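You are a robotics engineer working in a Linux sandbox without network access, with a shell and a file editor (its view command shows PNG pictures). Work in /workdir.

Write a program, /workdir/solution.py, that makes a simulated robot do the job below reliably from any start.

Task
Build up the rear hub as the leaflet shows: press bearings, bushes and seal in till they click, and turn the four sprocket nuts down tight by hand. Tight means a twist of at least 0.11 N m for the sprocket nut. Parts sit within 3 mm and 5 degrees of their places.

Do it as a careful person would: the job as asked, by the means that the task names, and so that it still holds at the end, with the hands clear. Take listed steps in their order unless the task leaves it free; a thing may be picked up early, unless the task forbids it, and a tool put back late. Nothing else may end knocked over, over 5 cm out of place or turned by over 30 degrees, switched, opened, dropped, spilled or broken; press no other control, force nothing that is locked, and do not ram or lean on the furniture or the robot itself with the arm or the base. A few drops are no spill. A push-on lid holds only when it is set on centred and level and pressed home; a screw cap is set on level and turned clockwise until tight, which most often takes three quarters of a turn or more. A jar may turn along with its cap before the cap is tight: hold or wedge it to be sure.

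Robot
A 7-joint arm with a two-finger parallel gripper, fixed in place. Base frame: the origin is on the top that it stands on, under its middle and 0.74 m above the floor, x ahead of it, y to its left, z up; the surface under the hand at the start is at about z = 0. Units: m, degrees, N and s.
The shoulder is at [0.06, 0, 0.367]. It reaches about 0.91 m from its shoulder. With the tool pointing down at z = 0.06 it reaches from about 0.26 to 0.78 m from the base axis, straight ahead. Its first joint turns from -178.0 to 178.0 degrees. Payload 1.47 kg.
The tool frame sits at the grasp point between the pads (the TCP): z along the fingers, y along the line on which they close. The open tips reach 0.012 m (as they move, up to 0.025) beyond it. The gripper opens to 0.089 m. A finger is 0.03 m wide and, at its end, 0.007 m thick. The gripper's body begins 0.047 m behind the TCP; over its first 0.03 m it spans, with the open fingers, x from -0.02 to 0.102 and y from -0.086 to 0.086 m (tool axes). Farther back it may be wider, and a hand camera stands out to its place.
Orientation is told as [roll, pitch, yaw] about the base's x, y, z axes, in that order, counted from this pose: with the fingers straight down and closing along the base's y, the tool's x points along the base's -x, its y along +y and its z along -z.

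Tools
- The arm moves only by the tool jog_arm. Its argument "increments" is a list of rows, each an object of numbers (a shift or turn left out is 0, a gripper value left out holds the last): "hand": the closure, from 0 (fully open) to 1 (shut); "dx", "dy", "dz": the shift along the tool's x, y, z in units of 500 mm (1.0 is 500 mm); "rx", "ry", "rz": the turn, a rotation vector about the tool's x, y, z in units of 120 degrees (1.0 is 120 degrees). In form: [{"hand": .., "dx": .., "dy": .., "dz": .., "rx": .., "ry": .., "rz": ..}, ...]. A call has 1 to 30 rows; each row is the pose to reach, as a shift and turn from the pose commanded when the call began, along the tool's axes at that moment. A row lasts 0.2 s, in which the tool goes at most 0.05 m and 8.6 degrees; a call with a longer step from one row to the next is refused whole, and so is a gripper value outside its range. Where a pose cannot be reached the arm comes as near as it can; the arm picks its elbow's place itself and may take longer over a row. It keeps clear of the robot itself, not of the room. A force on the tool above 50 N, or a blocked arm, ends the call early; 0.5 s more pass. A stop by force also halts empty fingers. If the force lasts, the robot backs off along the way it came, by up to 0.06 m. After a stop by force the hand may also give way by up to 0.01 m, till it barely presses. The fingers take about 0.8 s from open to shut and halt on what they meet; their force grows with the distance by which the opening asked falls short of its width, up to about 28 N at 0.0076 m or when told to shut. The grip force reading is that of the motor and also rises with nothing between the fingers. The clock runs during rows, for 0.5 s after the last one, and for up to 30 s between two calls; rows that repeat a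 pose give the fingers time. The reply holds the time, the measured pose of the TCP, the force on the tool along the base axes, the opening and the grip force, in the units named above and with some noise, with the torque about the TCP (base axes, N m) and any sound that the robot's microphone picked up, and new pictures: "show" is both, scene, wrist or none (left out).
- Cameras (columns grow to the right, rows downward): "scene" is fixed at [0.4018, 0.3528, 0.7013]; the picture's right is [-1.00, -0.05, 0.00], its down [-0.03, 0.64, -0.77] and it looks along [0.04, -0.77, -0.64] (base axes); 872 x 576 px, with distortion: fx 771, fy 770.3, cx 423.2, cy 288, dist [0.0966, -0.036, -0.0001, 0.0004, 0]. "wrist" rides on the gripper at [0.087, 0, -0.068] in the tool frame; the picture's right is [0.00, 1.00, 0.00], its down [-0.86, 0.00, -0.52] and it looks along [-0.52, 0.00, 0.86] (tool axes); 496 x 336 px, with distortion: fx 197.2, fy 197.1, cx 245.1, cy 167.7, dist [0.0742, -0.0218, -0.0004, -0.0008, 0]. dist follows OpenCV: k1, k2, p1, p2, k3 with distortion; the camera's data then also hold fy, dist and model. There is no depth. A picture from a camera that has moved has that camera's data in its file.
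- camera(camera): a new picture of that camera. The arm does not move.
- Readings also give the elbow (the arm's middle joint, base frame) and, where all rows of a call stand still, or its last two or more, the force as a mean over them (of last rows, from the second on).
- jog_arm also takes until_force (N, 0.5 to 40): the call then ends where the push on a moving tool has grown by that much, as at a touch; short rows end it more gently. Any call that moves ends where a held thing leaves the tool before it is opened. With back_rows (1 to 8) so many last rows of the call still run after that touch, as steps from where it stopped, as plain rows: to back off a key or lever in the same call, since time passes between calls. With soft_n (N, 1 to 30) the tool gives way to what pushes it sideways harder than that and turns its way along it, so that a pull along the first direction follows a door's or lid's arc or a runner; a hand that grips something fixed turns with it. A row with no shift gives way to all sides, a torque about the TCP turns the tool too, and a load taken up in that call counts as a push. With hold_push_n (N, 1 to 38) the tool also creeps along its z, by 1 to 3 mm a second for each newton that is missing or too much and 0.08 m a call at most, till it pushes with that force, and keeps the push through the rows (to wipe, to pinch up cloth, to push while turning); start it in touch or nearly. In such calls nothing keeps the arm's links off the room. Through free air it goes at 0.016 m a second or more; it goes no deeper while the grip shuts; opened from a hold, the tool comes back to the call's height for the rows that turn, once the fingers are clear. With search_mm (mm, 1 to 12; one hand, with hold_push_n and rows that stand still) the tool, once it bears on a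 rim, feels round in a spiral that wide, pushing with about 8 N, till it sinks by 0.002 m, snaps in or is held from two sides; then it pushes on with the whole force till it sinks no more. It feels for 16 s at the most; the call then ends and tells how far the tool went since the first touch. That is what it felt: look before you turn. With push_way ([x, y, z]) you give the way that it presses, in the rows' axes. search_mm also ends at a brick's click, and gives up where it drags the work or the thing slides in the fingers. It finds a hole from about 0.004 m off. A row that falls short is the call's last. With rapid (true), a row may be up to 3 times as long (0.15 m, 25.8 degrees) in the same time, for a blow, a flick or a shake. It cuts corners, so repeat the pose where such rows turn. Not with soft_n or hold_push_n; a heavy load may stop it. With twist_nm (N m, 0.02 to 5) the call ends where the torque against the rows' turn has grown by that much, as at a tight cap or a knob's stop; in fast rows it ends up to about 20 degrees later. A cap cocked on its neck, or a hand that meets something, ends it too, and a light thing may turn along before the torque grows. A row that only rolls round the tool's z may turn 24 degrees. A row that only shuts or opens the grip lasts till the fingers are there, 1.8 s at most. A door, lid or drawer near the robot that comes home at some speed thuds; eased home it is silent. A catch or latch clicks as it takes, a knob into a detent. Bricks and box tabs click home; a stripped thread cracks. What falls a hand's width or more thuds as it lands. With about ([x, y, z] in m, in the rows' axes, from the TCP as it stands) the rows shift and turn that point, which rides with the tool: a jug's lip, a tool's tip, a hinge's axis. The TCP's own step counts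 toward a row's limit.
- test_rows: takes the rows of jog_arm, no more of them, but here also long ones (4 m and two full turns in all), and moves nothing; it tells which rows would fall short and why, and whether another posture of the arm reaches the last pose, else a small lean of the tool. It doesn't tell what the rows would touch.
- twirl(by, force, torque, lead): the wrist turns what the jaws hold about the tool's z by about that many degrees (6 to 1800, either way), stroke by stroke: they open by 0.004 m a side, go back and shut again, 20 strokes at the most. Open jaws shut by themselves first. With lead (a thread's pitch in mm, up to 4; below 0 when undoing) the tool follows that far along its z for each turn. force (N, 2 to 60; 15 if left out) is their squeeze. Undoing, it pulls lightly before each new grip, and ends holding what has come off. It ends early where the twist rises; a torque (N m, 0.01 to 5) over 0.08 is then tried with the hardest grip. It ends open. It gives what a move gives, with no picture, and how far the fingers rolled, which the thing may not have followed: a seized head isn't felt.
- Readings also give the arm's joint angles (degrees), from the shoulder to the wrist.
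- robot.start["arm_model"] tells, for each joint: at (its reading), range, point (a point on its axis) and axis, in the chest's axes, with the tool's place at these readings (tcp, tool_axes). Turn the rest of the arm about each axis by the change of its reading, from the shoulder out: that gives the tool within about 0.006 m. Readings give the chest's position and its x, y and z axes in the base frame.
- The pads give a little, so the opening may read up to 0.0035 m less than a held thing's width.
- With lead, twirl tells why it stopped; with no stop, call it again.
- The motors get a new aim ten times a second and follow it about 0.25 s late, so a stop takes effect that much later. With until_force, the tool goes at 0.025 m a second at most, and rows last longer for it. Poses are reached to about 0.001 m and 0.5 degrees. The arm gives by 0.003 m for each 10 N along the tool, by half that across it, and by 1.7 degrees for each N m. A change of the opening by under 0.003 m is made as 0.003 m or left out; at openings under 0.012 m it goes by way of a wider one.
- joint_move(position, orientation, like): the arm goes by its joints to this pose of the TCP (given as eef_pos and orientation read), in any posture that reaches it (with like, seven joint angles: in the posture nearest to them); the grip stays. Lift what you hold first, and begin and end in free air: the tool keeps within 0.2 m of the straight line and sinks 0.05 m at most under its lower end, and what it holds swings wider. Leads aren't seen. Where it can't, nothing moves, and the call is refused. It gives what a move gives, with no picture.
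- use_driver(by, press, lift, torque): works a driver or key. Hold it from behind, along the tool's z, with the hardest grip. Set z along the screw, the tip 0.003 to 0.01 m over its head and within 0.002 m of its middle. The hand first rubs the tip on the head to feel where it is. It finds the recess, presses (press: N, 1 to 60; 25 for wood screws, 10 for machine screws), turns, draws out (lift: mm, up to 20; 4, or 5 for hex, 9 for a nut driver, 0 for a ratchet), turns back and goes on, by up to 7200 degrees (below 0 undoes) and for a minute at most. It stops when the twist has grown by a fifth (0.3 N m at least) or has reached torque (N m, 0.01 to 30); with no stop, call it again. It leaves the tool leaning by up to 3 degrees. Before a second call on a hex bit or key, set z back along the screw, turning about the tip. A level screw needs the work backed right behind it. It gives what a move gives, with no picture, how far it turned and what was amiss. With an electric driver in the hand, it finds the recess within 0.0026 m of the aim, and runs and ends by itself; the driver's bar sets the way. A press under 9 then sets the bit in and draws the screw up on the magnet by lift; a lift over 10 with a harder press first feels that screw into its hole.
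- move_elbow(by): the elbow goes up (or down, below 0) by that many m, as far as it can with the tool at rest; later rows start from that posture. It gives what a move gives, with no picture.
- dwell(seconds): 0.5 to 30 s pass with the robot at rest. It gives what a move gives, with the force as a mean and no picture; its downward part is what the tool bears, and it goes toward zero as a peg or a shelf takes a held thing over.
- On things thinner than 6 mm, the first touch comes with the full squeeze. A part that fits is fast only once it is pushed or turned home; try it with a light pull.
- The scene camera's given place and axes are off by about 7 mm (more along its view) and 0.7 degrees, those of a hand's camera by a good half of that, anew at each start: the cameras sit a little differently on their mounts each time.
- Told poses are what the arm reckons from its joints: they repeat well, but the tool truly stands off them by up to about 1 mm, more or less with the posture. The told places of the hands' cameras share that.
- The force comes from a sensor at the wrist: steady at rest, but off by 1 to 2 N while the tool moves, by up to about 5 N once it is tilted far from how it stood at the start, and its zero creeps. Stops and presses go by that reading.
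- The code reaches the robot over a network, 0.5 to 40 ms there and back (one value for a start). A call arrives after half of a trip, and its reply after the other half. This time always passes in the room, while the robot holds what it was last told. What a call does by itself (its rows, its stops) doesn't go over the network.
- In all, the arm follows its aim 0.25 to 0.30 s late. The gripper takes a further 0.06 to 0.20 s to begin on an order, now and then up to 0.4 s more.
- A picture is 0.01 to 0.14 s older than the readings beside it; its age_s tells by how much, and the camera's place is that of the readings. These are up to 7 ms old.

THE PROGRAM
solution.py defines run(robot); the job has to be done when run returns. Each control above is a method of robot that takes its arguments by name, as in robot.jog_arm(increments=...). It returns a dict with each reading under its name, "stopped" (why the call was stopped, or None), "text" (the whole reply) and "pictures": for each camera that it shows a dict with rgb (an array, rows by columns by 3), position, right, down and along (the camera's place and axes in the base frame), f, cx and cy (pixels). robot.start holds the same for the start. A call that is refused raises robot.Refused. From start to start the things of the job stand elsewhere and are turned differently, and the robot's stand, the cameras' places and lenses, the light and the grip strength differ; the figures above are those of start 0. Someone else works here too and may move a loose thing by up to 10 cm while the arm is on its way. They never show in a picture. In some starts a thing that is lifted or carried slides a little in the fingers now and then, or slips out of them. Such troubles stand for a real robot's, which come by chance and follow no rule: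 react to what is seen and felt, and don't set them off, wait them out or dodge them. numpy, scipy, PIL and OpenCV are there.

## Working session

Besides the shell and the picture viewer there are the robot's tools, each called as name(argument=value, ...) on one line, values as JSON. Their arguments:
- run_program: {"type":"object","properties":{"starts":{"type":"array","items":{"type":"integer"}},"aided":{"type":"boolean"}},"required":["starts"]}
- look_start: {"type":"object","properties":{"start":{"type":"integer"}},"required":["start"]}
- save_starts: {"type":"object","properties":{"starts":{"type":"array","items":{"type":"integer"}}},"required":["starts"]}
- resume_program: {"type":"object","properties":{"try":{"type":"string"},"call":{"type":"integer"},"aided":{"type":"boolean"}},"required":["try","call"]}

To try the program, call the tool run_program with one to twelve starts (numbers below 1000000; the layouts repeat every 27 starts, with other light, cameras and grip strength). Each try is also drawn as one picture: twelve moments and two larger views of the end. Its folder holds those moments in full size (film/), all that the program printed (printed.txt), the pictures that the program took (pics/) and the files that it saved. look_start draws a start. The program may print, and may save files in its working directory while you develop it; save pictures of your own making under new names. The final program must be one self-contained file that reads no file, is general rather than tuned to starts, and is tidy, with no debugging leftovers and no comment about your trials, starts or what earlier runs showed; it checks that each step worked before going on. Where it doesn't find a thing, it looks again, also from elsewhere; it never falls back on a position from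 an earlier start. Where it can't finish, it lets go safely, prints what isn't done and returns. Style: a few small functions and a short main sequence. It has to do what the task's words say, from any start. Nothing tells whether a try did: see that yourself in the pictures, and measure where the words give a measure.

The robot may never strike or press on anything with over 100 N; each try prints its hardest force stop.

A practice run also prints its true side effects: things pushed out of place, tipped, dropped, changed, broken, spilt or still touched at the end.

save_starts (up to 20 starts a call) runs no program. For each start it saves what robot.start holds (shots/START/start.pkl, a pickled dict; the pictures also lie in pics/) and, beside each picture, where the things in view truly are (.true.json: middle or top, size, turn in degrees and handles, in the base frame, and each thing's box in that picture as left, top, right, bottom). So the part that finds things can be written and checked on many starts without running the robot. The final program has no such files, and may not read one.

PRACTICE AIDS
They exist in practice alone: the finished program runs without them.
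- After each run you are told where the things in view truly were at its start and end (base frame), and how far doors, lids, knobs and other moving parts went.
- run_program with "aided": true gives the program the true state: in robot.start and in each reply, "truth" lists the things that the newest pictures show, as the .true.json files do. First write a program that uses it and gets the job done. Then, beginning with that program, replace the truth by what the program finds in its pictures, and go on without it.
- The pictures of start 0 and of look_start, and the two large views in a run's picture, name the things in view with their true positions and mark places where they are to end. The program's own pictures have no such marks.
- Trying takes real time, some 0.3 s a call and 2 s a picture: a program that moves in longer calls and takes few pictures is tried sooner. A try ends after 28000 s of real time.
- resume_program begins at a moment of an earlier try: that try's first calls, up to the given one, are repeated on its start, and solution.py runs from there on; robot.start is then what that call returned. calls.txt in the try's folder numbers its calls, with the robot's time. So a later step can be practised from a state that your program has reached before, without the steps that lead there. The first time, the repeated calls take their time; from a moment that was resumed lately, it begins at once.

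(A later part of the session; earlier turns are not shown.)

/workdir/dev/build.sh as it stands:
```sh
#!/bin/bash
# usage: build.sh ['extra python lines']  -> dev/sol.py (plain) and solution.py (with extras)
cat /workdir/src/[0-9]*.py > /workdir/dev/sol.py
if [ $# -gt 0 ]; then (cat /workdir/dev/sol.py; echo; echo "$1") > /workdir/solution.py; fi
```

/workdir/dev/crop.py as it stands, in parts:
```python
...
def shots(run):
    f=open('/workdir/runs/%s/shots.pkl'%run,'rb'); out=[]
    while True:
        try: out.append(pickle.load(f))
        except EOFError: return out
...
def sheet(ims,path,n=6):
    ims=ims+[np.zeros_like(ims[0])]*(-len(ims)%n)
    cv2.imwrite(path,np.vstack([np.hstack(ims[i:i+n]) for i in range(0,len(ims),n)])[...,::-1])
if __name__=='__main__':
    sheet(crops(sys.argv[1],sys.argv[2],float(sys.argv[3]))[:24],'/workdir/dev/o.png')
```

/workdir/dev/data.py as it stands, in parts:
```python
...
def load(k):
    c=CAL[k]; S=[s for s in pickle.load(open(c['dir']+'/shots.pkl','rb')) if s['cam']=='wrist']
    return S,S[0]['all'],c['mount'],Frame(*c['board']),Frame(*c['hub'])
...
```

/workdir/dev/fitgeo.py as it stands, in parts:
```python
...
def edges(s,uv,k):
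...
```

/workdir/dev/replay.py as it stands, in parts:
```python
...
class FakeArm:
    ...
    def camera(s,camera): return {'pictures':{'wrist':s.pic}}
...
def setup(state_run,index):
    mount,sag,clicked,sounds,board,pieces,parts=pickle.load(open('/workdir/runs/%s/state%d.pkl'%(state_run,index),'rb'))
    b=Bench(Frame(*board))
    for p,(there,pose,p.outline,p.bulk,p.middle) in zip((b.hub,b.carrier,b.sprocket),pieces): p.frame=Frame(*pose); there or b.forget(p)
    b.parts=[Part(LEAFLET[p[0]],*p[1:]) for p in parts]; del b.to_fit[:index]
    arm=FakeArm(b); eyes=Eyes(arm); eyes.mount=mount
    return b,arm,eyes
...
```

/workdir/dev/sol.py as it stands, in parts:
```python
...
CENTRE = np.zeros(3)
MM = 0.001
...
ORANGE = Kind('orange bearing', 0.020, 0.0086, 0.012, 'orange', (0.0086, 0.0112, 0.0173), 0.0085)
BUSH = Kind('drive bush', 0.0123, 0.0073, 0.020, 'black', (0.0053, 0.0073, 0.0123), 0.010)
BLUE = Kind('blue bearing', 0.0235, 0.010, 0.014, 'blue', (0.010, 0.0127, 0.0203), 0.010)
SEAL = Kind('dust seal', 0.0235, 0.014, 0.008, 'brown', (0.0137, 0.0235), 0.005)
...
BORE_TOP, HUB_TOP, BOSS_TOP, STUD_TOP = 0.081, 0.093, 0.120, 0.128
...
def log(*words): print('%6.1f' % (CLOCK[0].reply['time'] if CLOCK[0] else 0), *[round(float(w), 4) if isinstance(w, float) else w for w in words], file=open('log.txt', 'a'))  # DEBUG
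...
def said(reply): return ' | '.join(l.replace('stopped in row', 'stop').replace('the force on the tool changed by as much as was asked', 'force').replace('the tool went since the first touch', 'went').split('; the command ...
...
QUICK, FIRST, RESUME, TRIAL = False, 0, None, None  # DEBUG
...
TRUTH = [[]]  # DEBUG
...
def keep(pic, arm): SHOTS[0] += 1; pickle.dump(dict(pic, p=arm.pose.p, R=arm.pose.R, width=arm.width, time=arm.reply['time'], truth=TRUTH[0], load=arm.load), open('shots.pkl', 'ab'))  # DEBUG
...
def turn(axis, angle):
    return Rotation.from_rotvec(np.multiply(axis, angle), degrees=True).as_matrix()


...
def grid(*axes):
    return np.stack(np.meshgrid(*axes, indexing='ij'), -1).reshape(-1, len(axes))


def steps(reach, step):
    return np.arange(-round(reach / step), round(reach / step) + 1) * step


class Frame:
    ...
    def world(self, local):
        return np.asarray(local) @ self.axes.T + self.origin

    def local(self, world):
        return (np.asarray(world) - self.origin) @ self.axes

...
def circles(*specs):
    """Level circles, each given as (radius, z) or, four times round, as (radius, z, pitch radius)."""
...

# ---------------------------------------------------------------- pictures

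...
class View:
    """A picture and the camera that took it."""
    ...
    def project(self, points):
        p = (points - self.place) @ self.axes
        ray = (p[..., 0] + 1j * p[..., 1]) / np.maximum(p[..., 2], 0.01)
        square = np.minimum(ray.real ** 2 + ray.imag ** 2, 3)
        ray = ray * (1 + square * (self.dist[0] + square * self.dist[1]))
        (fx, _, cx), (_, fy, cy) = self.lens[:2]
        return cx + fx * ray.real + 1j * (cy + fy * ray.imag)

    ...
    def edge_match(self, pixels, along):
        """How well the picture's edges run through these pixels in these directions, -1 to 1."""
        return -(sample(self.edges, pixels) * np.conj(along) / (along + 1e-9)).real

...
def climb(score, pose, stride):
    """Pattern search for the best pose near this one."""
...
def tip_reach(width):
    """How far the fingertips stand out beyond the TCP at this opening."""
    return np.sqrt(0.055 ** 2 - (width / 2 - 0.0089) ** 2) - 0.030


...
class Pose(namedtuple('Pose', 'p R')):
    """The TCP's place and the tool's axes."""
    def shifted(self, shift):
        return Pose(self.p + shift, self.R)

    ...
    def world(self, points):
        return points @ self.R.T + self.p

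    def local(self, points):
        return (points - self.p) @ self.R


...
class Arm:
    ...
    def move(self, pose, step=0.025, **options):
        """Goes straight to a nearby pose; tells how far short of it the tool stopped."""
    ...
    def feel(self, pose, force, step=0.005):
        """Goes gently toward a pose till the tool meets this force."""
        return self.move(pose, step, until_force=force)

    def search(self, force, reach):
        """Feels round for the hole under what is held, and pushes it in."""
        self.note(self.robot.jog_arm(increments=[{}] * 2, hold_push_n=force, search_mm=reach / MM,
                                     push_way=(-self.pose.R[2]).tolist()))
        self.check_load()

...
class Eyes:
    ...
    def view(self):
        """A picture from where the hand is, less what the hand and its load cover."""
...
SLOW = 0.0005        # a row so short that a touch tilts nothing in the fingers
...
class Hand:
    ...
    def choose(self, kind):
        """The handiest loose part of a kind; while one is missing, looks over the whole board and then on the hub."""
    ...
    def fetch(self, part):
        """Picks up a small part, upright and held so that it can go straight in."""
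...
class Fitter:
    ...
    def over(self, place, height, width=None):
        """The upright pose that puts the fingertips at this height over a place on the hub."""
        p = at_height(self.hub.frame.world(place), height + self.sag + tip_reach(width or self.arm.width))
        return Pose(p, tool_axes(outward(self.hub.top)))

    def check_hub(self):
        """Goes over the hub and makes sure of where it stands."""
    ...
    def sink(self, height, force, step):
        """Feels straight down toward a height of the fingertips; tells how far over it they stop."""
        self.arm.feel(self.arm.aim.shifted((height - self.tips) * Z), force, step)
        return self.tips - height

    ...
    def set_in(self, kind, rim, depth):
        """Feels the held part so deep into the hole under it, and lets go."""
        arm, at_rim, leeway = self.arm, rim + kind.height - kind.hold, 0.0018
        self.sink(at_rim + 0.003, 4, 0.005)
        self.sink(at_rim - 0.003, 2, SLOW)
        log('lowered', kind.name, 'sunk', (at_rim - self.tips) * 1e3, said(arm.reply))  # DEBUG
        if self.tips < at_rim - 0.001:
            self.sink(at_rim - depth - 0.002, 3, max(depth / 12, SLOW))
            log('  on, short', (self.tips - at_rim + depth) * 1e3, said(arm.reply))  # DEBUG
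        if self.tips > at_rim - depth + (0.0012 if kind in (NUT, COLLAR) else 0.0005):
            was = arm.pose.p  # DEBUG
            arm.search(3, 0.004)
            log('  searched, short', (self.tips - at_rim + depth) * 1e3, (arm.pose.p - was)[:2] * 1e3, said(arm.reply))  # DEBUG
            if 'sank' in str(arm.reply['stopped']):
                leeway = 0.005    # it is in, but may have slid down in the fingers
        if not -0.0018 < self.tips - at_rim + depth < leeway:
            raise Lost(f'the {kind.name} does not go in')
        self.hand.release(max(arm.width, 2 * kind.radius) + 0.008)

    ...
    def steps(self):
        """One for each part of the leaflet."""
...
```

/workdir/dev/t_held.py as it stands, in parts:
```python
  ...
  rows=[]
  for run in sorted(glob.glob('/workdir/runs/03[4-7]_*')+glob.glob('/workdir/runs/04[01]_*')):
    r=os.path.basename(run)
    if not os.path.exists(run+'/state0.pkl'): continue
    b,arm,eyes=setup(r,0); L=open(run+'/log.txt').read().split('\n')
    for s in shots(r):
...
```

```bash
cd /workdir/dev; cat > tr11.py <<'EOF'
import os
def fit_held(view, pose, kind, middle):
    face = circles(*[(radius, -kind.height / 2) for radius in kind.edges])
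    def match(seats):
        points = face[:, None] @ turn(Y, seats[:, 2:]).transpose(0, 2, 1) + (middle + seats[:, :2] @ [X, Z])[:, None]
        pixels, ahead = view.project(pose.world(points))
        return view.edge_match(pixels, ahead - pixels).mean(1)
    seats = grid(steps(0.006, 0.0005), [0], steps(30, 2))
    return climb(match, seats[match(seats).argmax()], [MM, 0, 2])
def trial(f):
    arm, hand, eyes = f.arm, f.hand, f.eyes
    kind, rim = (BLUE, BOSS_TOP) if FIRST == 7 else (ORANGE, HUB_TOP)
    hand.fetch(hand.choose(kind)); f.check_hub()
    base = f.over(CENTRE, f.tips)
    def look(tag):
        r = arm.robot.camera(camera='wrist'); T = r['truth']
        TRUTH[0] = T; keep(r['pictures']['wrist'], arm)
        t = [t for t in T if kind.name.split()[0] in t['name']]
        middle = (tip_reach(arm.width) - kind.hold + kind.height / 2) * Z
        s, seat = fit_held(View(r['pictures']['wrist'], eyes.mount), arm.pose, kind, middle)
        print('   %-10s score %.2f dx %5.2f tilt %5.1f' % (tag, s, seat[0] * 1e3, seat[2]), 'true', t and ((arm.pose.local(np.array(t[0]['centre'])) - middle) * 1e3).round(1), t and t[0]['tilt'], 'F', (np.array(r['force']) @ arm.pose.R).round(1), 'M', (np.array(r['moment']) @ arm.pose.R).round(3))
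    look('first')
    at_rim, depth = rim + kind.height - kind.hold, kind.height - kind.hold
    for dx, dy in OFFSETS:
        print('offset', dx, dy)
        arm.move(base.shifted(base.R @ [dx * MM, dy * MM, 0]))
        f.sink(at_rim + 0.003, 4, 0.005); f.sink(at_rim - 0.003, 2, SLOW)
        print('   sunk', round((at_rim - f.tips) * 1e3, 2)); look('lowered')
        if f.tips < at_rim - 0.001:
            f.sink(at_rim - depth - 0.002, 3, SLOW)
            print('   short', round((f.tips - at_rim + depth) * 1e3, 2)); look('on')
        was = arm.pose.p
        arm.search(3, 0.004)
        print('   searched short', round((f.tips - at_rim + depth) * 1e3, 2), ((arm.pose.p - was) @ arm.pose.R * 1e3).round(1), said(arm.reply)); look('searched')
        short = arm.feel(arm.aim.shifted(0.012 * Z), 5, 2 * SLOW)
        print('   lifted, short', round(short * 1e3, 1), said(arm.reply)); look('lifted')
        if short > 0.002: break
        arm.move(base.shifted(base.R @ [0, 0.005, 0]))
        f.sink(at_rim + 0.004, 4, 0.005); f.sink(at_rim - 0.003, 5, SLOW); look('levelled')
        arm.move(arm.aim.shifted(0.006 * Z))
TRIAL = trial
EOF
./build.sh "$(cat tr11.py; echo "RESUME='041_start137'; FIRST=7; OFFSETS=[(0,0),(1,0),(-1,0),(2,0),(-2,0),(3,0),(-3,0),(0,1.5),(1.5,1.5)]")"; ls /workdir/runs/041_start137 | head -30
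```

```text
calls.txt
film
film.png
log.txt
pics
printed.txt
shots.pkl
solution.py
state0.pkl
state1.pkl
state2.pkl
state3.pkl
state4.pkl
state5.pkl
state6.pkl
state7.pkl
```

resume_program(try="041_start137", call=297, aided=true)

```text
start 137: the program crashed; ended at 528 s after 10 calls; force stops 0; side effects: hub bearing big is still touched; picture: runs/042_start137/film.png
truly, at the start (base frame, m): rear hub middle [0.311, -0.47, 0.056], turned 135.0 degrees; dark spacer tube middle [0.363, -0.261, 0.043], turned 35.0 degrees; sprocket carrier middle [0.138, -0.332, 0.043], turned 135.0 degrees; short axle collar middle [0.602, -0.468, 0.03], turned -78.0 degrees; gold chain sprocket middle [0.463, -0.622, 0.035], turned 135.0 degrees; orange wheel bearing middle [0.294, -0.311, 0.024], turned 135.0 degrees; rubber drive bush middle [0.358, -0.316, 0.028], turned 29.0 degrees; rubber drive bush middle [0.321, -0.242, 0.028], turned 135.0 degrees; rubber drive bush middle [0.33, -0.17, 0.014], turned -141.0 degrees; rubber drive bush middle [0.173, -0.097, 0.012], turned -59.0 degrees; blue carrier bearing middle [0.241, -0.258, 0.025], turned 135.0 degrees; brown dust seal middle [0.157, -0.182, 0.022], turned -158.0 degrees; sprocket nut middle [0.62, -0.55, 0.024], turned 135.0 degrees; sprocket nut middle [0.58, -0.51, 0.024], turned 135.0 degrees; sprocket nut middle [0.552, -0.482, 0.024], turned -162.0 degrees; sprocket nut middle [0.465, -0.38, 0.024], turned -35.0 degrees
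truly, at the end (base frame, m): rear hub middle [0.311, -0.468, 0.056], turned 133.0 degrees; dark spacer tube middle [0.31, -0.469, 0.055], turned 12.0 degrees; sprocket carrier middle [0.311, -0.468, 0.104], turned 133.0 degrees; short axle collar middle [0.602, -0.468, 0.03], turned -78.0 degrees; gold chain sprocket middle [0.463, -0.622, 0.035], turned 135.0 degrees; orange wheel bearing middle [0.311, -0.468, 0.087], turned 124.0 degrees; blue carrier bearing middle [0.294, -0.437, 0.167], turned 128.0 degrees; brown dust seal middle [0.157, -0.182, 0.022], turned -158.0 degrees; sprocket nut middle [0.62, -0.55, 0.024], turned 135.0 degrees; sprocket nut middle [0.58, -0.51, 0.024], turned 135.0 degrees; sprocket nut middle [0.552, -0.482, 0.024], turned -162.0 degrees; sprocket nut middle [0.465, -0.38, 0.024], turned -35.0 degrees; hub parts board middle [0.347, -0.435, 0.016], turned 135.0 degrees; hub leaflet middle [0.171, -0.675, 0.133], turned 135.0 degrees
Traceback (most recent call last):
  File "solution.py", line 1939, in run
    if TRIAL: return TRIAL(fitter)  # DEBUG
                     ~~~~~^^^^^^^^
  File "solution.py", line 1975, in trial
    look('first')
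    ~~~~^^^^^^^^^
  File "solution.py", line 1974, in look
    print('   %-10s score %.2f dx %5.2f tilt %5.1f' % (tag, s, seat[0] * 1e3, seat[2]), 'true', t and ((arm.pose.local(np.array(t[0]['centre'])) - middle) * 1e3).round(1), t and t[0]['tilt'], 'F', (np.array(r['force']) @ arm.pose.R).round(1), 'M', (np.array(r['moment']) @ arm.pose.R).round(3))
                                                                                                                                                                                                               ~^^^^^^^^^
KeyError: 'force'
```

```bash
cd /workdir/dev; sed -i "s/np.array(r\['force'\])/np.array(arm.reply['force'])/; s/np.array(r\['moment'\])/np.array(arm.reply['moment'])/" tr11.py; ./build.sh "$(cat tr11.py; echo "RESUME='041_start137'; FIRST=7; OFFSETS=[(0,0),(1,0),(-1,0),(2,0),(-2,0),(3,0),(-3,0),(0,1.5),(1.5,1.5)]")"
```

```text
(no output)
```

resume_program(try="041_start137", call=297, aided=true)

```text
start 137: the program ran to its end; ended at 806 s after 143 calls; force stops 0; side effects: hub bearing big is still touched; picture: runs/043_start137/film.png
truly, at the start (base frame, m): rear hub middle [0.311, -0.47, 0.056], turned 135.0 degrees; dark spacer tube middle [0.363, -0.261, 0.043], turned 35.0 degrees; sprocket carrier middle [0.138, -0.332, 0.043], turned 135.0 degrees; short axle collar middle [0.602, -0.468, 0.03], turned -78.0 degrees; gold chain sprocket middle [0.463, -0.622, 0.035], turned 135.0 degrees; orange wheel bearing middle [0.294, -0.311, 0.024], turned 135.0 degrees; rubber drive bush middle [0.358, -0.316, 0.028], turned 29.0 degrees; rubber drive bush middle [0.321, -0.242, 0.028], turned 135.0 degrees; rubber drive bush middle [0.33, -0.17, 0.014], turned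 -141.0 degrees; rubber drive bush middle [0.173, -0.097, 0.012], turned -59.0 degrees; blue carrier bearing middle [0.241, -0.258, 0.025], turned 135.0 degrees; brown dust seal middle [0.157, -0.182, 0.022], turned -158.0 degrees; sprocket nut middle [0.62, -0.55, 0.024], turned 135.0 degrees; sprocket nut middle [0.58, -0.51, 0.024], turned 135.0 degrees; sprocket nut middle [0.552, -0.482, 0.024], turned -162.0 degrees; sprocket nut middle [0.465, -0.38, 0.024], turned -35.0 degrees
truly, at the end (base frame, m): rear hub middle [0.311, -0.468, 0.056], turned 133.0 degrees; dark spacer tube middle [0.31, -0.469, 0.055], turned 12.0 degrees; sprocket carrier middle [0.311, -0.468, 0.104], turned 133.0 degrees; short axle collar middle [0.602, -0.468, 0.03], turned -78.0 degrees; gold chain sprocket middle [0.463, -0.622, 0.035], turned 135.0 degrees; orange wheel bearing middle [0.311, -0.468, 0.087], turned 124.0 degrees; blue carrier bearing middle [0.306, -0.47, 0.133], turned 126.0 degrees; brown dust seal middle [0.157, -0.182, 0.022], turned -158.0 degrees; sprocket nut middle [0.62, -0.551, 0.024], turned 135.0 degrees; sprocket nut middle [0.58, -0.51, 0.024], turned 135.0 degrees; sprocket nut middle [0.552, -0.482, 0.024], turned -162.0 degrees; sprocket nut middle [0.465, -0.38, 0.024], turned -35.0 degrees; hub parts board middle [0.347, -0.435, 0.016], turned 135.0 degrees; hub leaflet middle [0.171, -0.675, 0.133], turned 135.0 degrees
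 -1.25 tilt  -0.5 true [-1.8  1.  -0.7] 1 F [-1.2  0.5 -3.1] M [ 0.055 -0.039 -0.   ]
offset -3 0
   sunk 1.79
   lowered    score 0.79 dx -1.25 tilt  -0.5 true [-1.8  1.  -0.4] 1 F [0.9 1.1 0.2] M [ 0.159 -0.108 -0.   ]
   short 2.21
   on         score 0.80 dx -1.00 tilt  -0.5 true [-1.7  1.1 -0.4] 1 F [ 0.7  1.  -0.8] M [ 0.16  -0.13  -0.011]
   searched short -0.59 [3.2 0.9 2.8] force: [-0.3, -1.4, 1.2] | went: [0.0007, -0.0032, -0.0028] | stop 2: it sank and bears again, or is held from two sides
   searched   score 0.85 dx -1.75 tilt -10.0 true [-1.8  1.  -0.2] 8 F [ 1.1  0.9 -1.2] M [ 0.141 -0.071 -0.   ]
   lifted, short 0.5 force: [-0.6, -1.2, -1.1]
   lifted     score 0.87 dx -1.50 tilt  -9.5 true [-1.3  1.2 -0.3] 8 F [0.8 1.1 1.1] M [ 0.152 -0.11  -0.   ]
   levelled   score 0.87 dx -1.50 tilt  -9.0 true [-1.3  0.7 -0.7] 8 F [ 0.3  0.1 -0.6] M [ 0.087 -0.078 -0.01 ]
offset 0 1.5
   sunk 2.39
   lowered    score 0.85 dx -1.50 tilt  -9.0 true [-1.3  0.9 -1. ] 8 F [1.  0.5 0.1] M [ 0.111 -0.122  0.   ]
   short 1.61
   on         score 0.85 dx -1.50 tilt  -9.0 true [-1.1  0.9 -1. ] 8 F [0.8 1.  0.8] M [ 0.138 -0.13  -0.01 ]
   searched short -0.09 [-1.  -1.3  1.7] force: [0.5, -1.3, 0.6] | went: [0.0002, 0.002, -0.0017] | stop 2: it sank and bears again, or is held from two sides
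   searched   score 0.82 dx -1.50 tilt  -9.5 true [-1.5  0.5 -0.7] 8 F [ 1.4  0.2 -0.6] M [ 0.121 -0.015  0.001]
   lifted, short 0.3 force: [-0.6, -1.1, -1.0]
   lifted     score 0.86 dx -2.25 tilt -12.0 true [-1.4  0.8 -0.6] 8 F [0.7 1.  1. ] M [ 0.123 -0.082  0.001]
   levelled   score 0.88 dx -2.00 tilt  -9.5 true [-1.3  0.8 -0.5] 8 F [ 0.2 -0.4 -0.2] M [ 0.075 -0.096 -0.01 ]
offset 1.5 1.5
   sunk 1.09
   lowered    score 0.86 dx -2.00 tilt  -9.5 true [-2.   1.2 -0.7] 7 F [0.3 0.7 0.1] M [ 0.106 -0.114 -0.01 ]
   short 2.71
   on         score 0.85 dx -2.50 tilt -11.0 true [-1.9  1.2 -0.9] 7 F [ 0.1  0.6 -0.2] M [ 0.097 -0.118 -0.01 ]
   searched short -0.19 [-1.2 -0.6  2.9] force: [0.9, -1.1, 1.3] | went: [-0.0002, 0.0017, -0.003] | stop 2: it sank and bears again, or is held from two sides
   searched   score 0.87 dx -1.50 tilt  -8.5 true [-2.   0.2 -0.8] 7 F [ 1.4 -0.3 -1.3] M [ 0.104 -0.171  0.013]
   lifted, short 0.4 force: [-0.7, -0.9, -0.8]
   lifted     score 0.88 dx -2.50 tilt -12.0 true [-1.4  0.9 -1. ] 7 F [0.5 1.1 0.8] M [ 0.145 -0.058  0.001]
   levelled   score 0.83 dx -2.25 tilt  -9.5 true [-1.9  0.4 -0.6] 7 F [ 0.5  0.3 -0.7] M [ 0.096 -0.073 -0.02 ]
```

```bash
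cd /workdir/runs/043_start137; cut -c1-150 printed.txt | sed 's/force: .*went/went/' | head -52
```

```text
   first      score 0.71 dx -1.25 tilt  -3.0 true [-1.2  0.1  0.3] 0 F [0.6 0.8 0.6] M [ 0.096 -0.073  0.   ]
offset 0 0
   sunk 2.19
   lowered    score 0.80 dx -1.50 tilt  -2.5 true [-1.4  0.1  0.2] 0 F [0.3 1.2 0.5] M [ 0.171 -0.044 -0.01 ]
   short 0.81
   on         score 0.85 dx -1.50 tilt  -3.0 true [-1.2  0.7  0.2] 0 F [ 0.7  1.3 -0.4] M [ 0.163 -0.049 -0.01 ]
   searched short 2.71 [-0.7  3.1 -1.9] went: [-0.0031, -0.0009, 0.0033]
   searched   score 0.84 dx -0.50 tilt  -1.0 true [-1.1  0.4  0.1] 0 F [ 0.3  0.2 -3.6] M [ 0.052 -0.12   0.009]
   lifted, short 1.9 force: [-0.3, -0.8, -0.3]
   lifted     score 0.83 dx -2.00 tilt  -4.0 true [-1.7  0.8  0.3] 0 F [0.6 0.6 0.3] M [ 0.096 -0.073  0.   ]
   levelled   score 0.79 dx -2.00 tilt  -4.5 true [-1.5  0.6  0.1] 0 F [-0.2  0.7 -2.3] M [ 0.079 -0.082  0.02 ]
offset 1 0
   sunk 2.69
   lowered    score 0.83 dx -1.00 tilt  -1.0 true [-1.7  0.3 -0.3] 0 F [ 0.7  1.5 -0.1] M [ 0.172 -0.066 -0.009]
   short 1.31
   on         score 0.82 dx -2.00 tilt  -4.5 true [-1.5  0.3 -0.3] 0 F [0.3 0.9 0.4] M [ 0.113 -0.041 -0.01 ]
   searched short -0.99 [-0.7  0.3  2.3] went: [-0.0003, 0.0009, -0.0017]
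   searched   score 0.83 dx -1.50 tilt  -2.0 true [-1.2  0.8 -0.6] 0 F [-0.8  0.8 -3.9] M [ 0.033 -0.142  0.01 ]
   lifted, short 1.5 force: [-0.6, -1.0, -0.9]
   lifted     score 0.84 dx -1.50 tilt  -2.5 true [-1.7  0.3 -0.1] 0 F [0.6 1.  0.9] M [ 0.129 -0.088 -0.001]
   levelled   score 0.79 dx -0.50 tilt  -1.5 true [-1.   1.   0.2] 0 F [-0.2  0.7 -2.8] M [ 0.068 -0.145  0.01 ]
offset -1 0
   sunk 1.79
   lowered    score 0.78 dx -2.00 tilt  -4.5 true [-1.6  0.7 -0.4] 0 F [1.  0.9 0.3] M [ 0.078 -0.06  -0.02 ]
   short 1.51
   on         score 0.83 dx -1.00 tilt  -2.0 true [-1.3  1.2 -0.1] 1 F [ 1.9  0.6 -0.3] M [ 0.07  -0.087 -0.02 ]
   searched short -0.99 [2.3 0.5 2.5] went: [0.0008, -0.0023, -0.0023]
   searched   score 0.85 dx -1.75 tilt  -9.5 true [-1.3  0.8 -0.6] 7 F [-1.6 -0.6 -3.2] M [ 0.131 -0.144  0.009]
   lifted, short 1.4 force: [-0.2, -1.2, -1.1]
   lifted     score 0.86 dx -1.75 tilt -10.0 true [-1.3  1.4  0.3] 7 F [0.9 0.8 1.1] M [ 0.117 -0.14  -0.011]
   levelled   score 0.85 dx -1.75 tilt  -9.5 true [-1.4  0.1  0.1] 7 F [ 0.2 -0.2 -0.4] M [ 0.164 -0.07  -0.011]
offset 2 0
   sunk 1.69
   lowered    score 0.85 dx -1.00 tilt  -7.0 true [-1.6  0.7 -0.3] 6 F [0.5 0.7 0.9] M [ 0.106 -0.113 -0.   ]
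   short 0.11
   on         score 0.81 dx -2.00 tilt -10.5 true [-1.5  0.5 -0.5] 6 F [0.1 0.6 0.9] M [ 0.079 -0.105 -0.01 ]
   searched short -0.69 [-0.1 -1.4  0.8] went: [0.001, 0.0004, 0.0] | stop 2: it sank and bears again, or is held from two
   searched   score 0.87 dx -0.25 tilt  -5.0 true [-0.9  1.1 -0.3] 5 F [0.5 1.2 0.7] M [ 0.095 -0.084 -0.01 ]
   lifted, short 0.7 force: [-0.1, -1.1, -1.0]
   lifted     score 0.84 dx -1.75 tilt  -9.5 true [-0.9  0.6  0.2] 5 F [0.9 0.6 1. ] M [ 0.075 -0.13   0.   ]
   levelled   score 0.86 dx -0.50 tilt  -5.0 true [-1.   0.6  0.3] 5 F [ 0.3  0.6 -0.4] M [ 0.083 -0.092 -0.02 ]
offset -2 0
   sunk 2.49
   lowered    score 0.80 dx -2.25 tilt  -9.5 true [-1.8 -0.2 -0.1] 5 F [1.1 0.6 0.3] M [ 0.101 -0.081 -0.02 ]
   short 1.11
   on         score 0.80 dx -1.50 tilt  -6.5 true [-1.3  0.6 -0.5] 5 F [ 1.3  0.7 -0.1] M [ 0.137 -0.085 -0.02 ]
   searched short -0.39 [ 0.9 -0.3  1.5] went: [0.0005, -0.0007, -0.0014] | stop 2: it sank and bears again, or is held fro
   searched   score 0.87 dx -1.50 tilt -11.5 true [-2.1  0.8  0. ] 9 F [ 1.7  1.3 -0.5] M [ 0.134 -0.097 -0.02 ]
   lifted, short 0.2 force: [-0.6, -1.3, -0.5]
   lifted     score 0.88 dx -1.50 tilt -11.5 true [-0.9  0.5 -0.1] 9 F [0.8 1.2 0.5] M [ 0.166 -0.113  0.   ]
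   levelled   score 0.84 dx -1.00 tilt -10.0 true [-1.6  1.2 -0.4] 9 F [0.8 0.3 0.1] M [ 0.187 -0.138 -0.019]
offset 3 0
```

```bash
cd /workdir/dev; cat > t_held2.py <<'EOF'
from replay import *
from crop import shots
import os,time,re
def fit1(view, pose, kind, middle, specs):
    face = circles(*specs)
    seats = grid(steps(0.004, 0.0001), [0], [0])
    points = face[:, None] + (middle + seats)[:, None]
    pixels, ahead = view.project(pose.world(points))
    m = view.edge_match(pixels, ahead - pixels).mean(1)
    return m.max(), seats[m.argmax(),0]
cases=[]
for run in sorted(glob.glob('/workdir/runs/03[4-7]_*')+glob.glob('/workdir/runs/04[01]_*')):
    r=os.path.basename(run)
    if not os.path.exists(run+'/state0.pkl'): continue
    b,arm,eyes=setup(r,0); L=[l for l in open(run+'/log.txt').read().split('\n') if l[:6].replace('.','').strip().isdigit()]
    for s in shots(r):
        if s['load'] is None: continue
        for t in s['truth']:
            for name,kind in (('orange',ORANGE),('blue',BLUE),('seal',SEAL),('bush',BUSH)):
                loc=(np.array(t['centre'])-s['p'])@s['R']
                if name in t['name'] and np.linalg.norm(loc)<0.03:
                    c=[l for l in L if abs(float(l[:6])-s['time'])<0.3 and 'confirm rear hub' in l and 'off' in l]
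                    if not c: continue
                    off=np.array([float(v) for v in re.search(r'off \[([^\]]*)\]',c[0]).group(1).split()]); off[2]=0
                    after=[l for l in L if s['time']<float(l[:6])<s['time']+30]
                    res=' '.join(l[7:].replace(kind.name,'').strip()[:28].split(' force')[0] for l in after if any(w in l for w in ('lowered','searched','on, short')))
                    cases.append((r,name,{k:s[k] for k in s if k!='truth'},eyes.mount,loc,off@s['R'],res))
pickle.dump(cases,open('/tmp/cases.pkl','wb'))
for name,kind in (('orange',ORANGE),('blue',BLUE),('seal',SEAL),('bush',BUSH)):
    rows=[]
    for r,n,s,mount,loc,off,res in cases:
        if n!=name: continue
        middle=(tip_reach(s['width'])-kind.hold+kind.height/2)*Z
        v=View(s,mount)
        e=[fit1(v,Pose(s['p'],s['R']),kind,middle,[(rad,-kind.height/2) for rad in E])[1]*1e3 for E in [kind.edges]+[[q] for q in kind.edges]]
        rows.append([loc[0]*1e3,loc[1]*1e3,off[0],off[1],*e])
    a=np.array(rows)
    print(name,len(a),'ring x',a[:,0].mean().round(2),a[:,0].std().round(2),'hub x',a[:,2].mean().round(2),a[:,2].std().round(2))
    ex=a[:,0]+a[:,2]; ey=a[:,1]+a[:,3]
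    print('   miss now x',ex.mean().round(2),ex.std().round(2),' y',ey.mean().round(2),ey.std().round(2))
    for i in range(4,a.shape[1]):
        d=ex-a[:,i]; print('   with picture',i-4,d.mean().round(2),d.std().round(2),'mad',(1.48*np.median(np.abs(d-np.median(d)))).round(2),'corr',np.corrcoef(ex,a[:,i])[0,1].round(2), 'est',a[:,i].mean().round(2),a[:,i].std().round(2))
EOF
timeout 560 python t_held2.py
```

```text
orange 51 ring x -0.38 0.8 hub x -0.02 0.73
   miss now x -0.4 0.67  y 0.09 0.67
   with picture 0 -0.29 1.09 mad 1.16 corr 0.15 est -0.11 0.96
   with picture 1 0.65 2.09 mad 2.53 corr 0.06 est -1.05 2.02
   with picture 2 -0.49 1.02 mad 1.07 corr 0.24 est 0.09 0.94
   with picture 3 -0.01 1.17 mad 1.13 corr 0.08 est -0.38 1.02
blue 45 ring x -0.46 0.89 hub x -0.0 0.74
   miss now x -0.47 0.64  y 0.23 0.66
   with picture 0 -0.71 0.58 mad 0.52 corr 0.6 est 0.24 0.67
   with picture 1 1.1 1.99 mad 2.41 corr -0.09 est -1.57 1.82
   with picture 2 -0.13 1.03 mad 1.32 corr 0.25 est -0.34 0.98
   with picture 3 -0.82 0.62 mad 0.8 corr 0.51 est 0.36 0.6
seal 44 ring x -1.28 1.13 hub x -0.04 0.65
   miss now x -1.32 0.99  y 0.14 0.65
   with picture 0 -0.71 0.73 mad 0.68 corr 0.72 est -0.61 0.98
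   with picture 1 -0.64 0.89 mad 0.83 corr 0.64 est -0.68 1.09
   with picture 2 -1.12 1.14 mad 1.04 corr 0.46 est -0.21 1.18
bush 198 ring x -0.48 0.78 hub x 0.07 0.66
   miss now x -0.4 0.59  y 0.1 0.65
   with picture 0 -0.65 0.64 mad 0.62 corr 0.48 est 0.24 0.66
   with picture 1 -0.5 1.8 mad 1.39 corr 0.14 est 0.1 1.78
   with picture 2 0.06 0.82 mad 0.67 corr 0.44 est -0.46 0.89
   with picture 3 -1.29 0.65 mad 0.59 corr 0.5 est 0.88 0.69
```

```bash
cd /workdir/dev; python - <<'EOF'
import glob,re,numpy as np
np.set_printoptions(linewidth=200,precision=1,suppress=True)
D={}
for f in sorted(glob.glob('/workdir/runs/03[4-7]_*/log.txt')+glob.glob('/workdir/runs/04[01]_*/log.txt')):
    L=open(f).read().split('\n')
    for i,l in enumerate(L):
        m=re.search(r'lowered (\w+) \w+ sunk (\S+)',l)
        if m and m.group(1) in('blue','orange','dust'):
            on=se=to=np.nan
            for k in L[i+1:i+6]:
                if 'on, short' in k: on=float(k.split('short')[1].split()[0])
                if 'searched, short' in k: se=float(k.split('short')[1].split()[0])
                if 'touch off' in k: to=float(k.split('off')[1].split()[0]); break
            D.setdefault(m.group(1),[]).append((on,se,to))
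for k,v in D.items():
    a=np.array(v); a=a[np.argsort(a[:,0])]
    print(k); print(' on ',a[:,0]); print(' sea',a[:,1]); print(' tou',a[:,2])
EOF
cat > t_held3.py <<'EOF'
from replay import *
from crop import shots
def lean(view, pose, kind, middle, drop):
    face = circles(*[(radius, -kind.height / 2+drop) for radius in kind.edges])
    seats = grid(steps(0.005, 0.00025), steps(20, 0.5))
    points = face[:, None] @ turn(Y, seats[:, 1:]).transpose(0, 2, 1) + (middle + seats[:, :1] * X)[:, None]
    pixels, ahead = view.project(pose.world(points))
    m=view.edge_match(pixels, ahead - pixels).mean(1)
    return m.max(), *seats[m.argmax()]
b,arm,eyes=setup('041_start137',7); kind=BLUE
rows=[]
for s in shots('043_start137'):
    if s['load'] is None: continue
    t=[t for t in s['truth'] if 'blue' in t['name']][0]
    middle=(tip_reach(s['width'])-kind.hold+kind.height/2)*Z
    rows.append((t['tilt'],*[lean(View(s,eyes.mount),Pose(s['p'],s['R']),kind,middle,d)[2] for d in (0,0.001,-0.001)]))
print(np.array(rows).T)
cases=pickle.load(open('/tmp/cases.pkl','rb'))
for name,kind in (('orange',ORANGE),('blue',BLUE)):
  for d in (0,0.001,-0.001):
    a=np.array([lean(View(s,mount),Pose(s['p'],s['R']),kind,(tip_reach(s['width'])-kind.hold+kind.height/2)*Z,d) for r,n,s,mount,loc,off,res in cases if n==name])
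    print(name,d,a[:,0].mean(),a[:,1].mean()*1e3,a[:,2].mean(),a[:,2].std(),a[:,2].min(),a[:,2].max())
EOF
timeout 500 python t_held3.py
```

```text
orange
 on  [-0.   0.   0.1  0.1  0.1  0.1  0.2  0.2  0.2  0.2  0.2  0.2  0.2  0.2  0.2  0.2  0.3  0.3  0.3  0.3  0.3  0.3  0.3  0.4  0.4  0.4  0.4  0.4  0.4  0.4  0.5  0.5  0.5  0.5  0.5  0.5  0.6  0.6  0.6
  1.1  1.2  1.3  1.4  1.4  1.4  1.5  1.5  2.1  nan  nan  nan]
 sea [nan nan nan nan nan nan nan nan nan nan nan nan nan nan nan nan nan nan nan nan nan nan nan nan nan nan nan nan nan nan nan nan nan 0.  0.6 0.5 0.5 0.3 0.6 0.3 0.5 0.4 0.5 0.3 0.  0.3 0.4 0.4 0.4
 0.2 0.2]
 tou [1.1 1.2 1.2 1.2 1.3 1.  1.4 1.2 1.1 1.2 1.2 1.2 1.2 1.2 1.3 1.2 1.2 1.2 1.2 1.3 1.4 1.2 1.3 1.2 1.2 1.3 1.4 1.3 1.2 1.4 1.3 1.  1.3 1.1 1.5 1.7 9.  1.1 1.5 1.2 8.  1.2 1.2 1.4 1.2 1.5 1.3 1.2 1.2
 1.2 1.3]
blue
 on  [-1.2 -1.  -0.9 -0.9 -0.9 -0.9 -0.9 -0.9 -0.9 -0.9 -0.9 -0.8 -0.8 -0.8 -0.8 -0.7 -0.7 -0.7 -0.7 -0.7 -0.7 -0.7 -0.7 -0.6 -0.6 -0.6 -0.6 -0.6 -0.5 -0.3  0.3  0.4  0.5  0.5  0.7  0.8  0.8  1.   1.3
  1.3  1.4  1.8  2.6  2.7  nan]
 sea [ nan  nan  nan  nan  nan  nan  nan  nan  nan  nan  nan  nan  nan  nan  nan  nan  nan  nan  nan  nan  nan  nan  nan  nan  nan  nan  nan  nan  nan  nan  nan  nan  nan -0.8 -0.7 -0.6 -0.8 -0.5 -0.6
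 -0.8 -0.9 -0.9 -0.7 -0.9 -0.4]
 tou [ 1.2  1.3  1.3  1.2  1.2  1.3  1.3  1.3  1.4  1.3  1.   1.3  1.3  1.4  1.2  1.3  1.4  1.4  1.5  1.2  1.4  1.8  1.2  1.7  1.6  1.6  1.6  1.6  1.7  1.2 19.2  1.4  1.3  1.4  1.4  1.4  1.2  1.6  1.5
  1.4  1.2  1.5  1.4  1.3  1.6]
dust
 on  [-1.  -1.  -0.9 -0.8 -0.8 -0.8 -0.8 -0.8 -0.8 -0.8 -0.7 -0.7 -0.7 -0.7 -0.7 -0.7 -0.7 -0.7 -0.7 -0.7 -0.6 -0.6 -0.6 -0.6 -0.6 -0.5 -0.5 -0.5 -0.5 -0.5 -0.4 -0.1 -0.1 -0.1  0.1  0.1  0.4  0.5  0.7
  0.9  0.9  1.3  nan  nan]
 sea [ nan  nan  nan  nan  nan  nan  nan  nan  nan  nan  nan  nan  nan  nan  nan  nan  nan  nan  nan  nan  nan  nan  nan  nan  nan  nan  nan  nan  nan  nan  nan  nan  nan  nan  nan  nan  nan -0.4 -0.7
 -0.9 -0.7 -0.8 -0.6 -0.9]
 tou [1.6 1.3 1.5 1.4 1.8 6.  1.6 1.6 1.7 1.4 1.4 1.5 2.  1.8 1.6 1.7 1.5 1.6 1.9 1.3 1.7 1.5 1.8 1.8 1.9 1.7 1.6 1.6 2.  1.8 1.8 1.7 1.5 1.6 1.8 1.7 2.1 6.  1.5 1.5 1.8 1.7 1.9 1.4]
[[  0.    0.    0.    0.    0.    0.    0.    0.    0.    0.    0.    0.    0.    1.    7.    7.    7.    6.    6.    5.    5.    5.    5.    5.    9.    9.    9.    9.    5.    5.    1.    1.
    1.    8.    8.    8.    8.    8.    8.    8.    8.    7.    7.    7.    7.    7. ]
 [ -3.   -3.   -2.5  -3.   -1.   -4.   -4.5  -1.   -4.5  -2.   -2.5  -4.   -4.5  -2.   -9.5 -10.   -9.5  -7.  -10.5  -5.   -9.5  -5.   -9.5  -6.5 -11.5 -11.5 -10.  -10.5  -6.5  -9.5  -0.5  -0.5
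   -0.5 -10.   -9.5  -9.   -9.   -9.   -9.5 -12.   -9.5  -9.5 -11.   -8.5 -11.   -9.5]
 [ -5.   -4.5  -1.5  -1.5  -1.5  -2.   -2.5  -1.   -1.   -2.5  -3.5  -2.   -2.5  -2.5  -8.5 -11.  -10.5  -8.  -11.5  -6.5 -10.5  -6.  -10.5  -6.5 -12.  -12.5 -11.5 -11.5  -7.  -10.5  -1.5  -1.
   -1.5 -10.5 -11.5 -10.  -10.  -11.  -10.5 -10.5 -11.  -11.  -11.   -9.5 -12.  -10.5]
 [ -2.   -2.   -3.5  -2.5  -3.5  -3.5  -1.   -2.5  -3.5  -1.5  -2.   -1.   -3.5  -3.   -8.5  -9.   -8.5  -6.5  -7.5  -4.5  -8.   -3.5  -8.5  -6.  -10.5 -11.   -9.  -10.   -5.5  -7.5   0.5   0.5
    0.5  -9.5  -8.5  -9.5  -9.5  -9.5  -9.5 -11.5  -8.5 -10.  -10.   -8.5 -10.   -9.5]]
orange 0 0.697949842228401 -0.4460784313725491 -2.6666666666666665 2.4307399556567426 -6.0 2.0
orange 0.001 0.6991174654655264 -1.4166666666666667 -3.3529411764705883 2.4838579212608725 -6.5 1.5
orange -0.001 0.6940766537944679 0.5343137254901962 -2.107843137254902 2.2693907912982665 -5.0 3.5
blue 0 0.721735425624596 -0.6888888888888889 -3.1333333333333333 2.2246098284618108 -6.0 1.5
blue 0.001 0.7184487349968642 -1.5944444444444446 -3.588888888888889 2.3340210626700983 -7.0 0.5
blue -0.001 0.7189444792482699 0.2555555555555556 -2.7111111111111112 2.006901671977891 -5.5 2.5
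```

```bash
cd /workdir/dev; cat > t_held4.py <<'EOF'
from replay import *
from crop import shots,sheet
np.set_printoptions(linewidth=220,precision=1,suppress=True)
def lean(view, pose, kind, middle, radii):
    face = circles(*[(radius, -kind.height / 2) for radius in radii])
    seats = grid(steps(0.005, 0.00025), steps(20, 0.5))
    points = face[:, None] @ turn(Y, seats[:, 1:]).transpose(0, 2, 1) + (middle + seats[:, :1] * X)[:, None]
    pixels, ahead = view.project(pose.world(points))
    m=view.edge_match(pixels, ahead - pixels).mean(1)
    return m.max(), *seats[m.argmax()]
b,arm,eyes=setup('041_start137',7); kind=BLUE
rows=[];ims=[]
for s in shots('043_start137'):
    if s['load'] is None: continue
    t=[t for t in s['truth'] if 'blue' in t['name']][0]
    middle=(tip_reach(s['width'])-kind.hold+kind.height/2)*Z
    rows.append((t['tilt'],*[lean(View(s,eyes.mount),Pose(s['p'],s['R']),kind,middle,d)[2] for d in (kind.edges[1:],kind.edges[2:])]))
    ims.append(cv2.resize(np.uint8(s['rgb'])[110:230,185:305],None,fx=3,fy=3,interpolation=cv2.INTER_CUBIC))
a=np.array(rows); print(a[np.argsort(a[:,0],kind='stable')].T)
sheet([ims[i] for i in (0,2,4,14,15,24)],'/workdir/dev/o.png',3)
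cases=pickle.load(open('/tmp/cases.pkl','rb'))
for name,kind in (('orange',ORANGE),('blue',BLUE)):
  for d in (kind.edges[1:],kind.edges[2:]):
    a=np.array([lean(View(s,mount),Pose(s['p'],s['R']),kind,(tip_reach(s['width'])-kind.hold+kind.height/2)*Z,d) for r,n,s,mount,loc,off,res in cases if n==name])
    print(name,d,a[:,0].mean(),a[:,1].mean()*1e3,a[:,2].mean(),a[:,2].std(),a[:,2].min(),a[:,2].max())
EOF
timeout 500 python t_held4.py
```

```text
[[  0.    0.    0.    0.    0.    0.    0.    0.    0.    0.    0.    0.    0.    1.    1.    1.    1.    5.    5.    5.    5.    5.    5.    5.    6.    6.    7.    7.    7.    7.    7.    7.    7.    7.    8.    8.
    8.    8.    8.    8.    8.    8.    9.    9.    9.    9. ]
 [ -3.   -3.5  -3.5  -4.   -4.5  -4.5  -4.   -4.   -4.5  -4.   -3.   -4.   -4.5  -4.   -0.5  -4.   -4.   -5.   -9.5  -9.  -10.   -9.5  -6.5  -9.5 -10.5 -10.5  -9.5 -10.  -10.5 -10.  -10.5  -8.5 -12.  -11.5 -10.   -9.5
   -9.   -9.   -9.   -9.5  -9.  -10.  -11.5 -11.5 -10.  -10.5]
 [ -3.5  -3.5  -4.   -5.   -5.   -4.5  -4.5  -5.   -5.   -5.   -4.   -4.   -4.5  -6.   -0.5  -5.5  -6.  -11.5 -10.5  -9.5 -10.5 -10.5 -11.5 -11.  -12.  -12.  -12.5 -11.  -13.   -8.5 -14.5  -7.5 -12.  -16.  -14.   -8.5
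   -8.5 -14.  -14.  -15.  -14.   -9.  -11.5 -15.5 -11.5 -11. ]]
orange (0.0112, 0.0173) 0.7841980175309473 -0.23039215686274508 -0.9901960784313726 2.787384387962868 -6.5 6.0
orange (0.0173,) 0.7815428831792457 0.0196078431372549 0.9607843137254902 3.1340056703386363 -3.5 10.0
blue (0.0127, 0.0203) 0.8244275165967138 -0.30555555555555547 -2.0555555555555554 2.0527007202496863 -5.5 1.5
blue (0.0203,) 0.8285193388998179 -0.31666666666666665 -1.3555555555555556 2.741901656033277 -9.5 2.5
```

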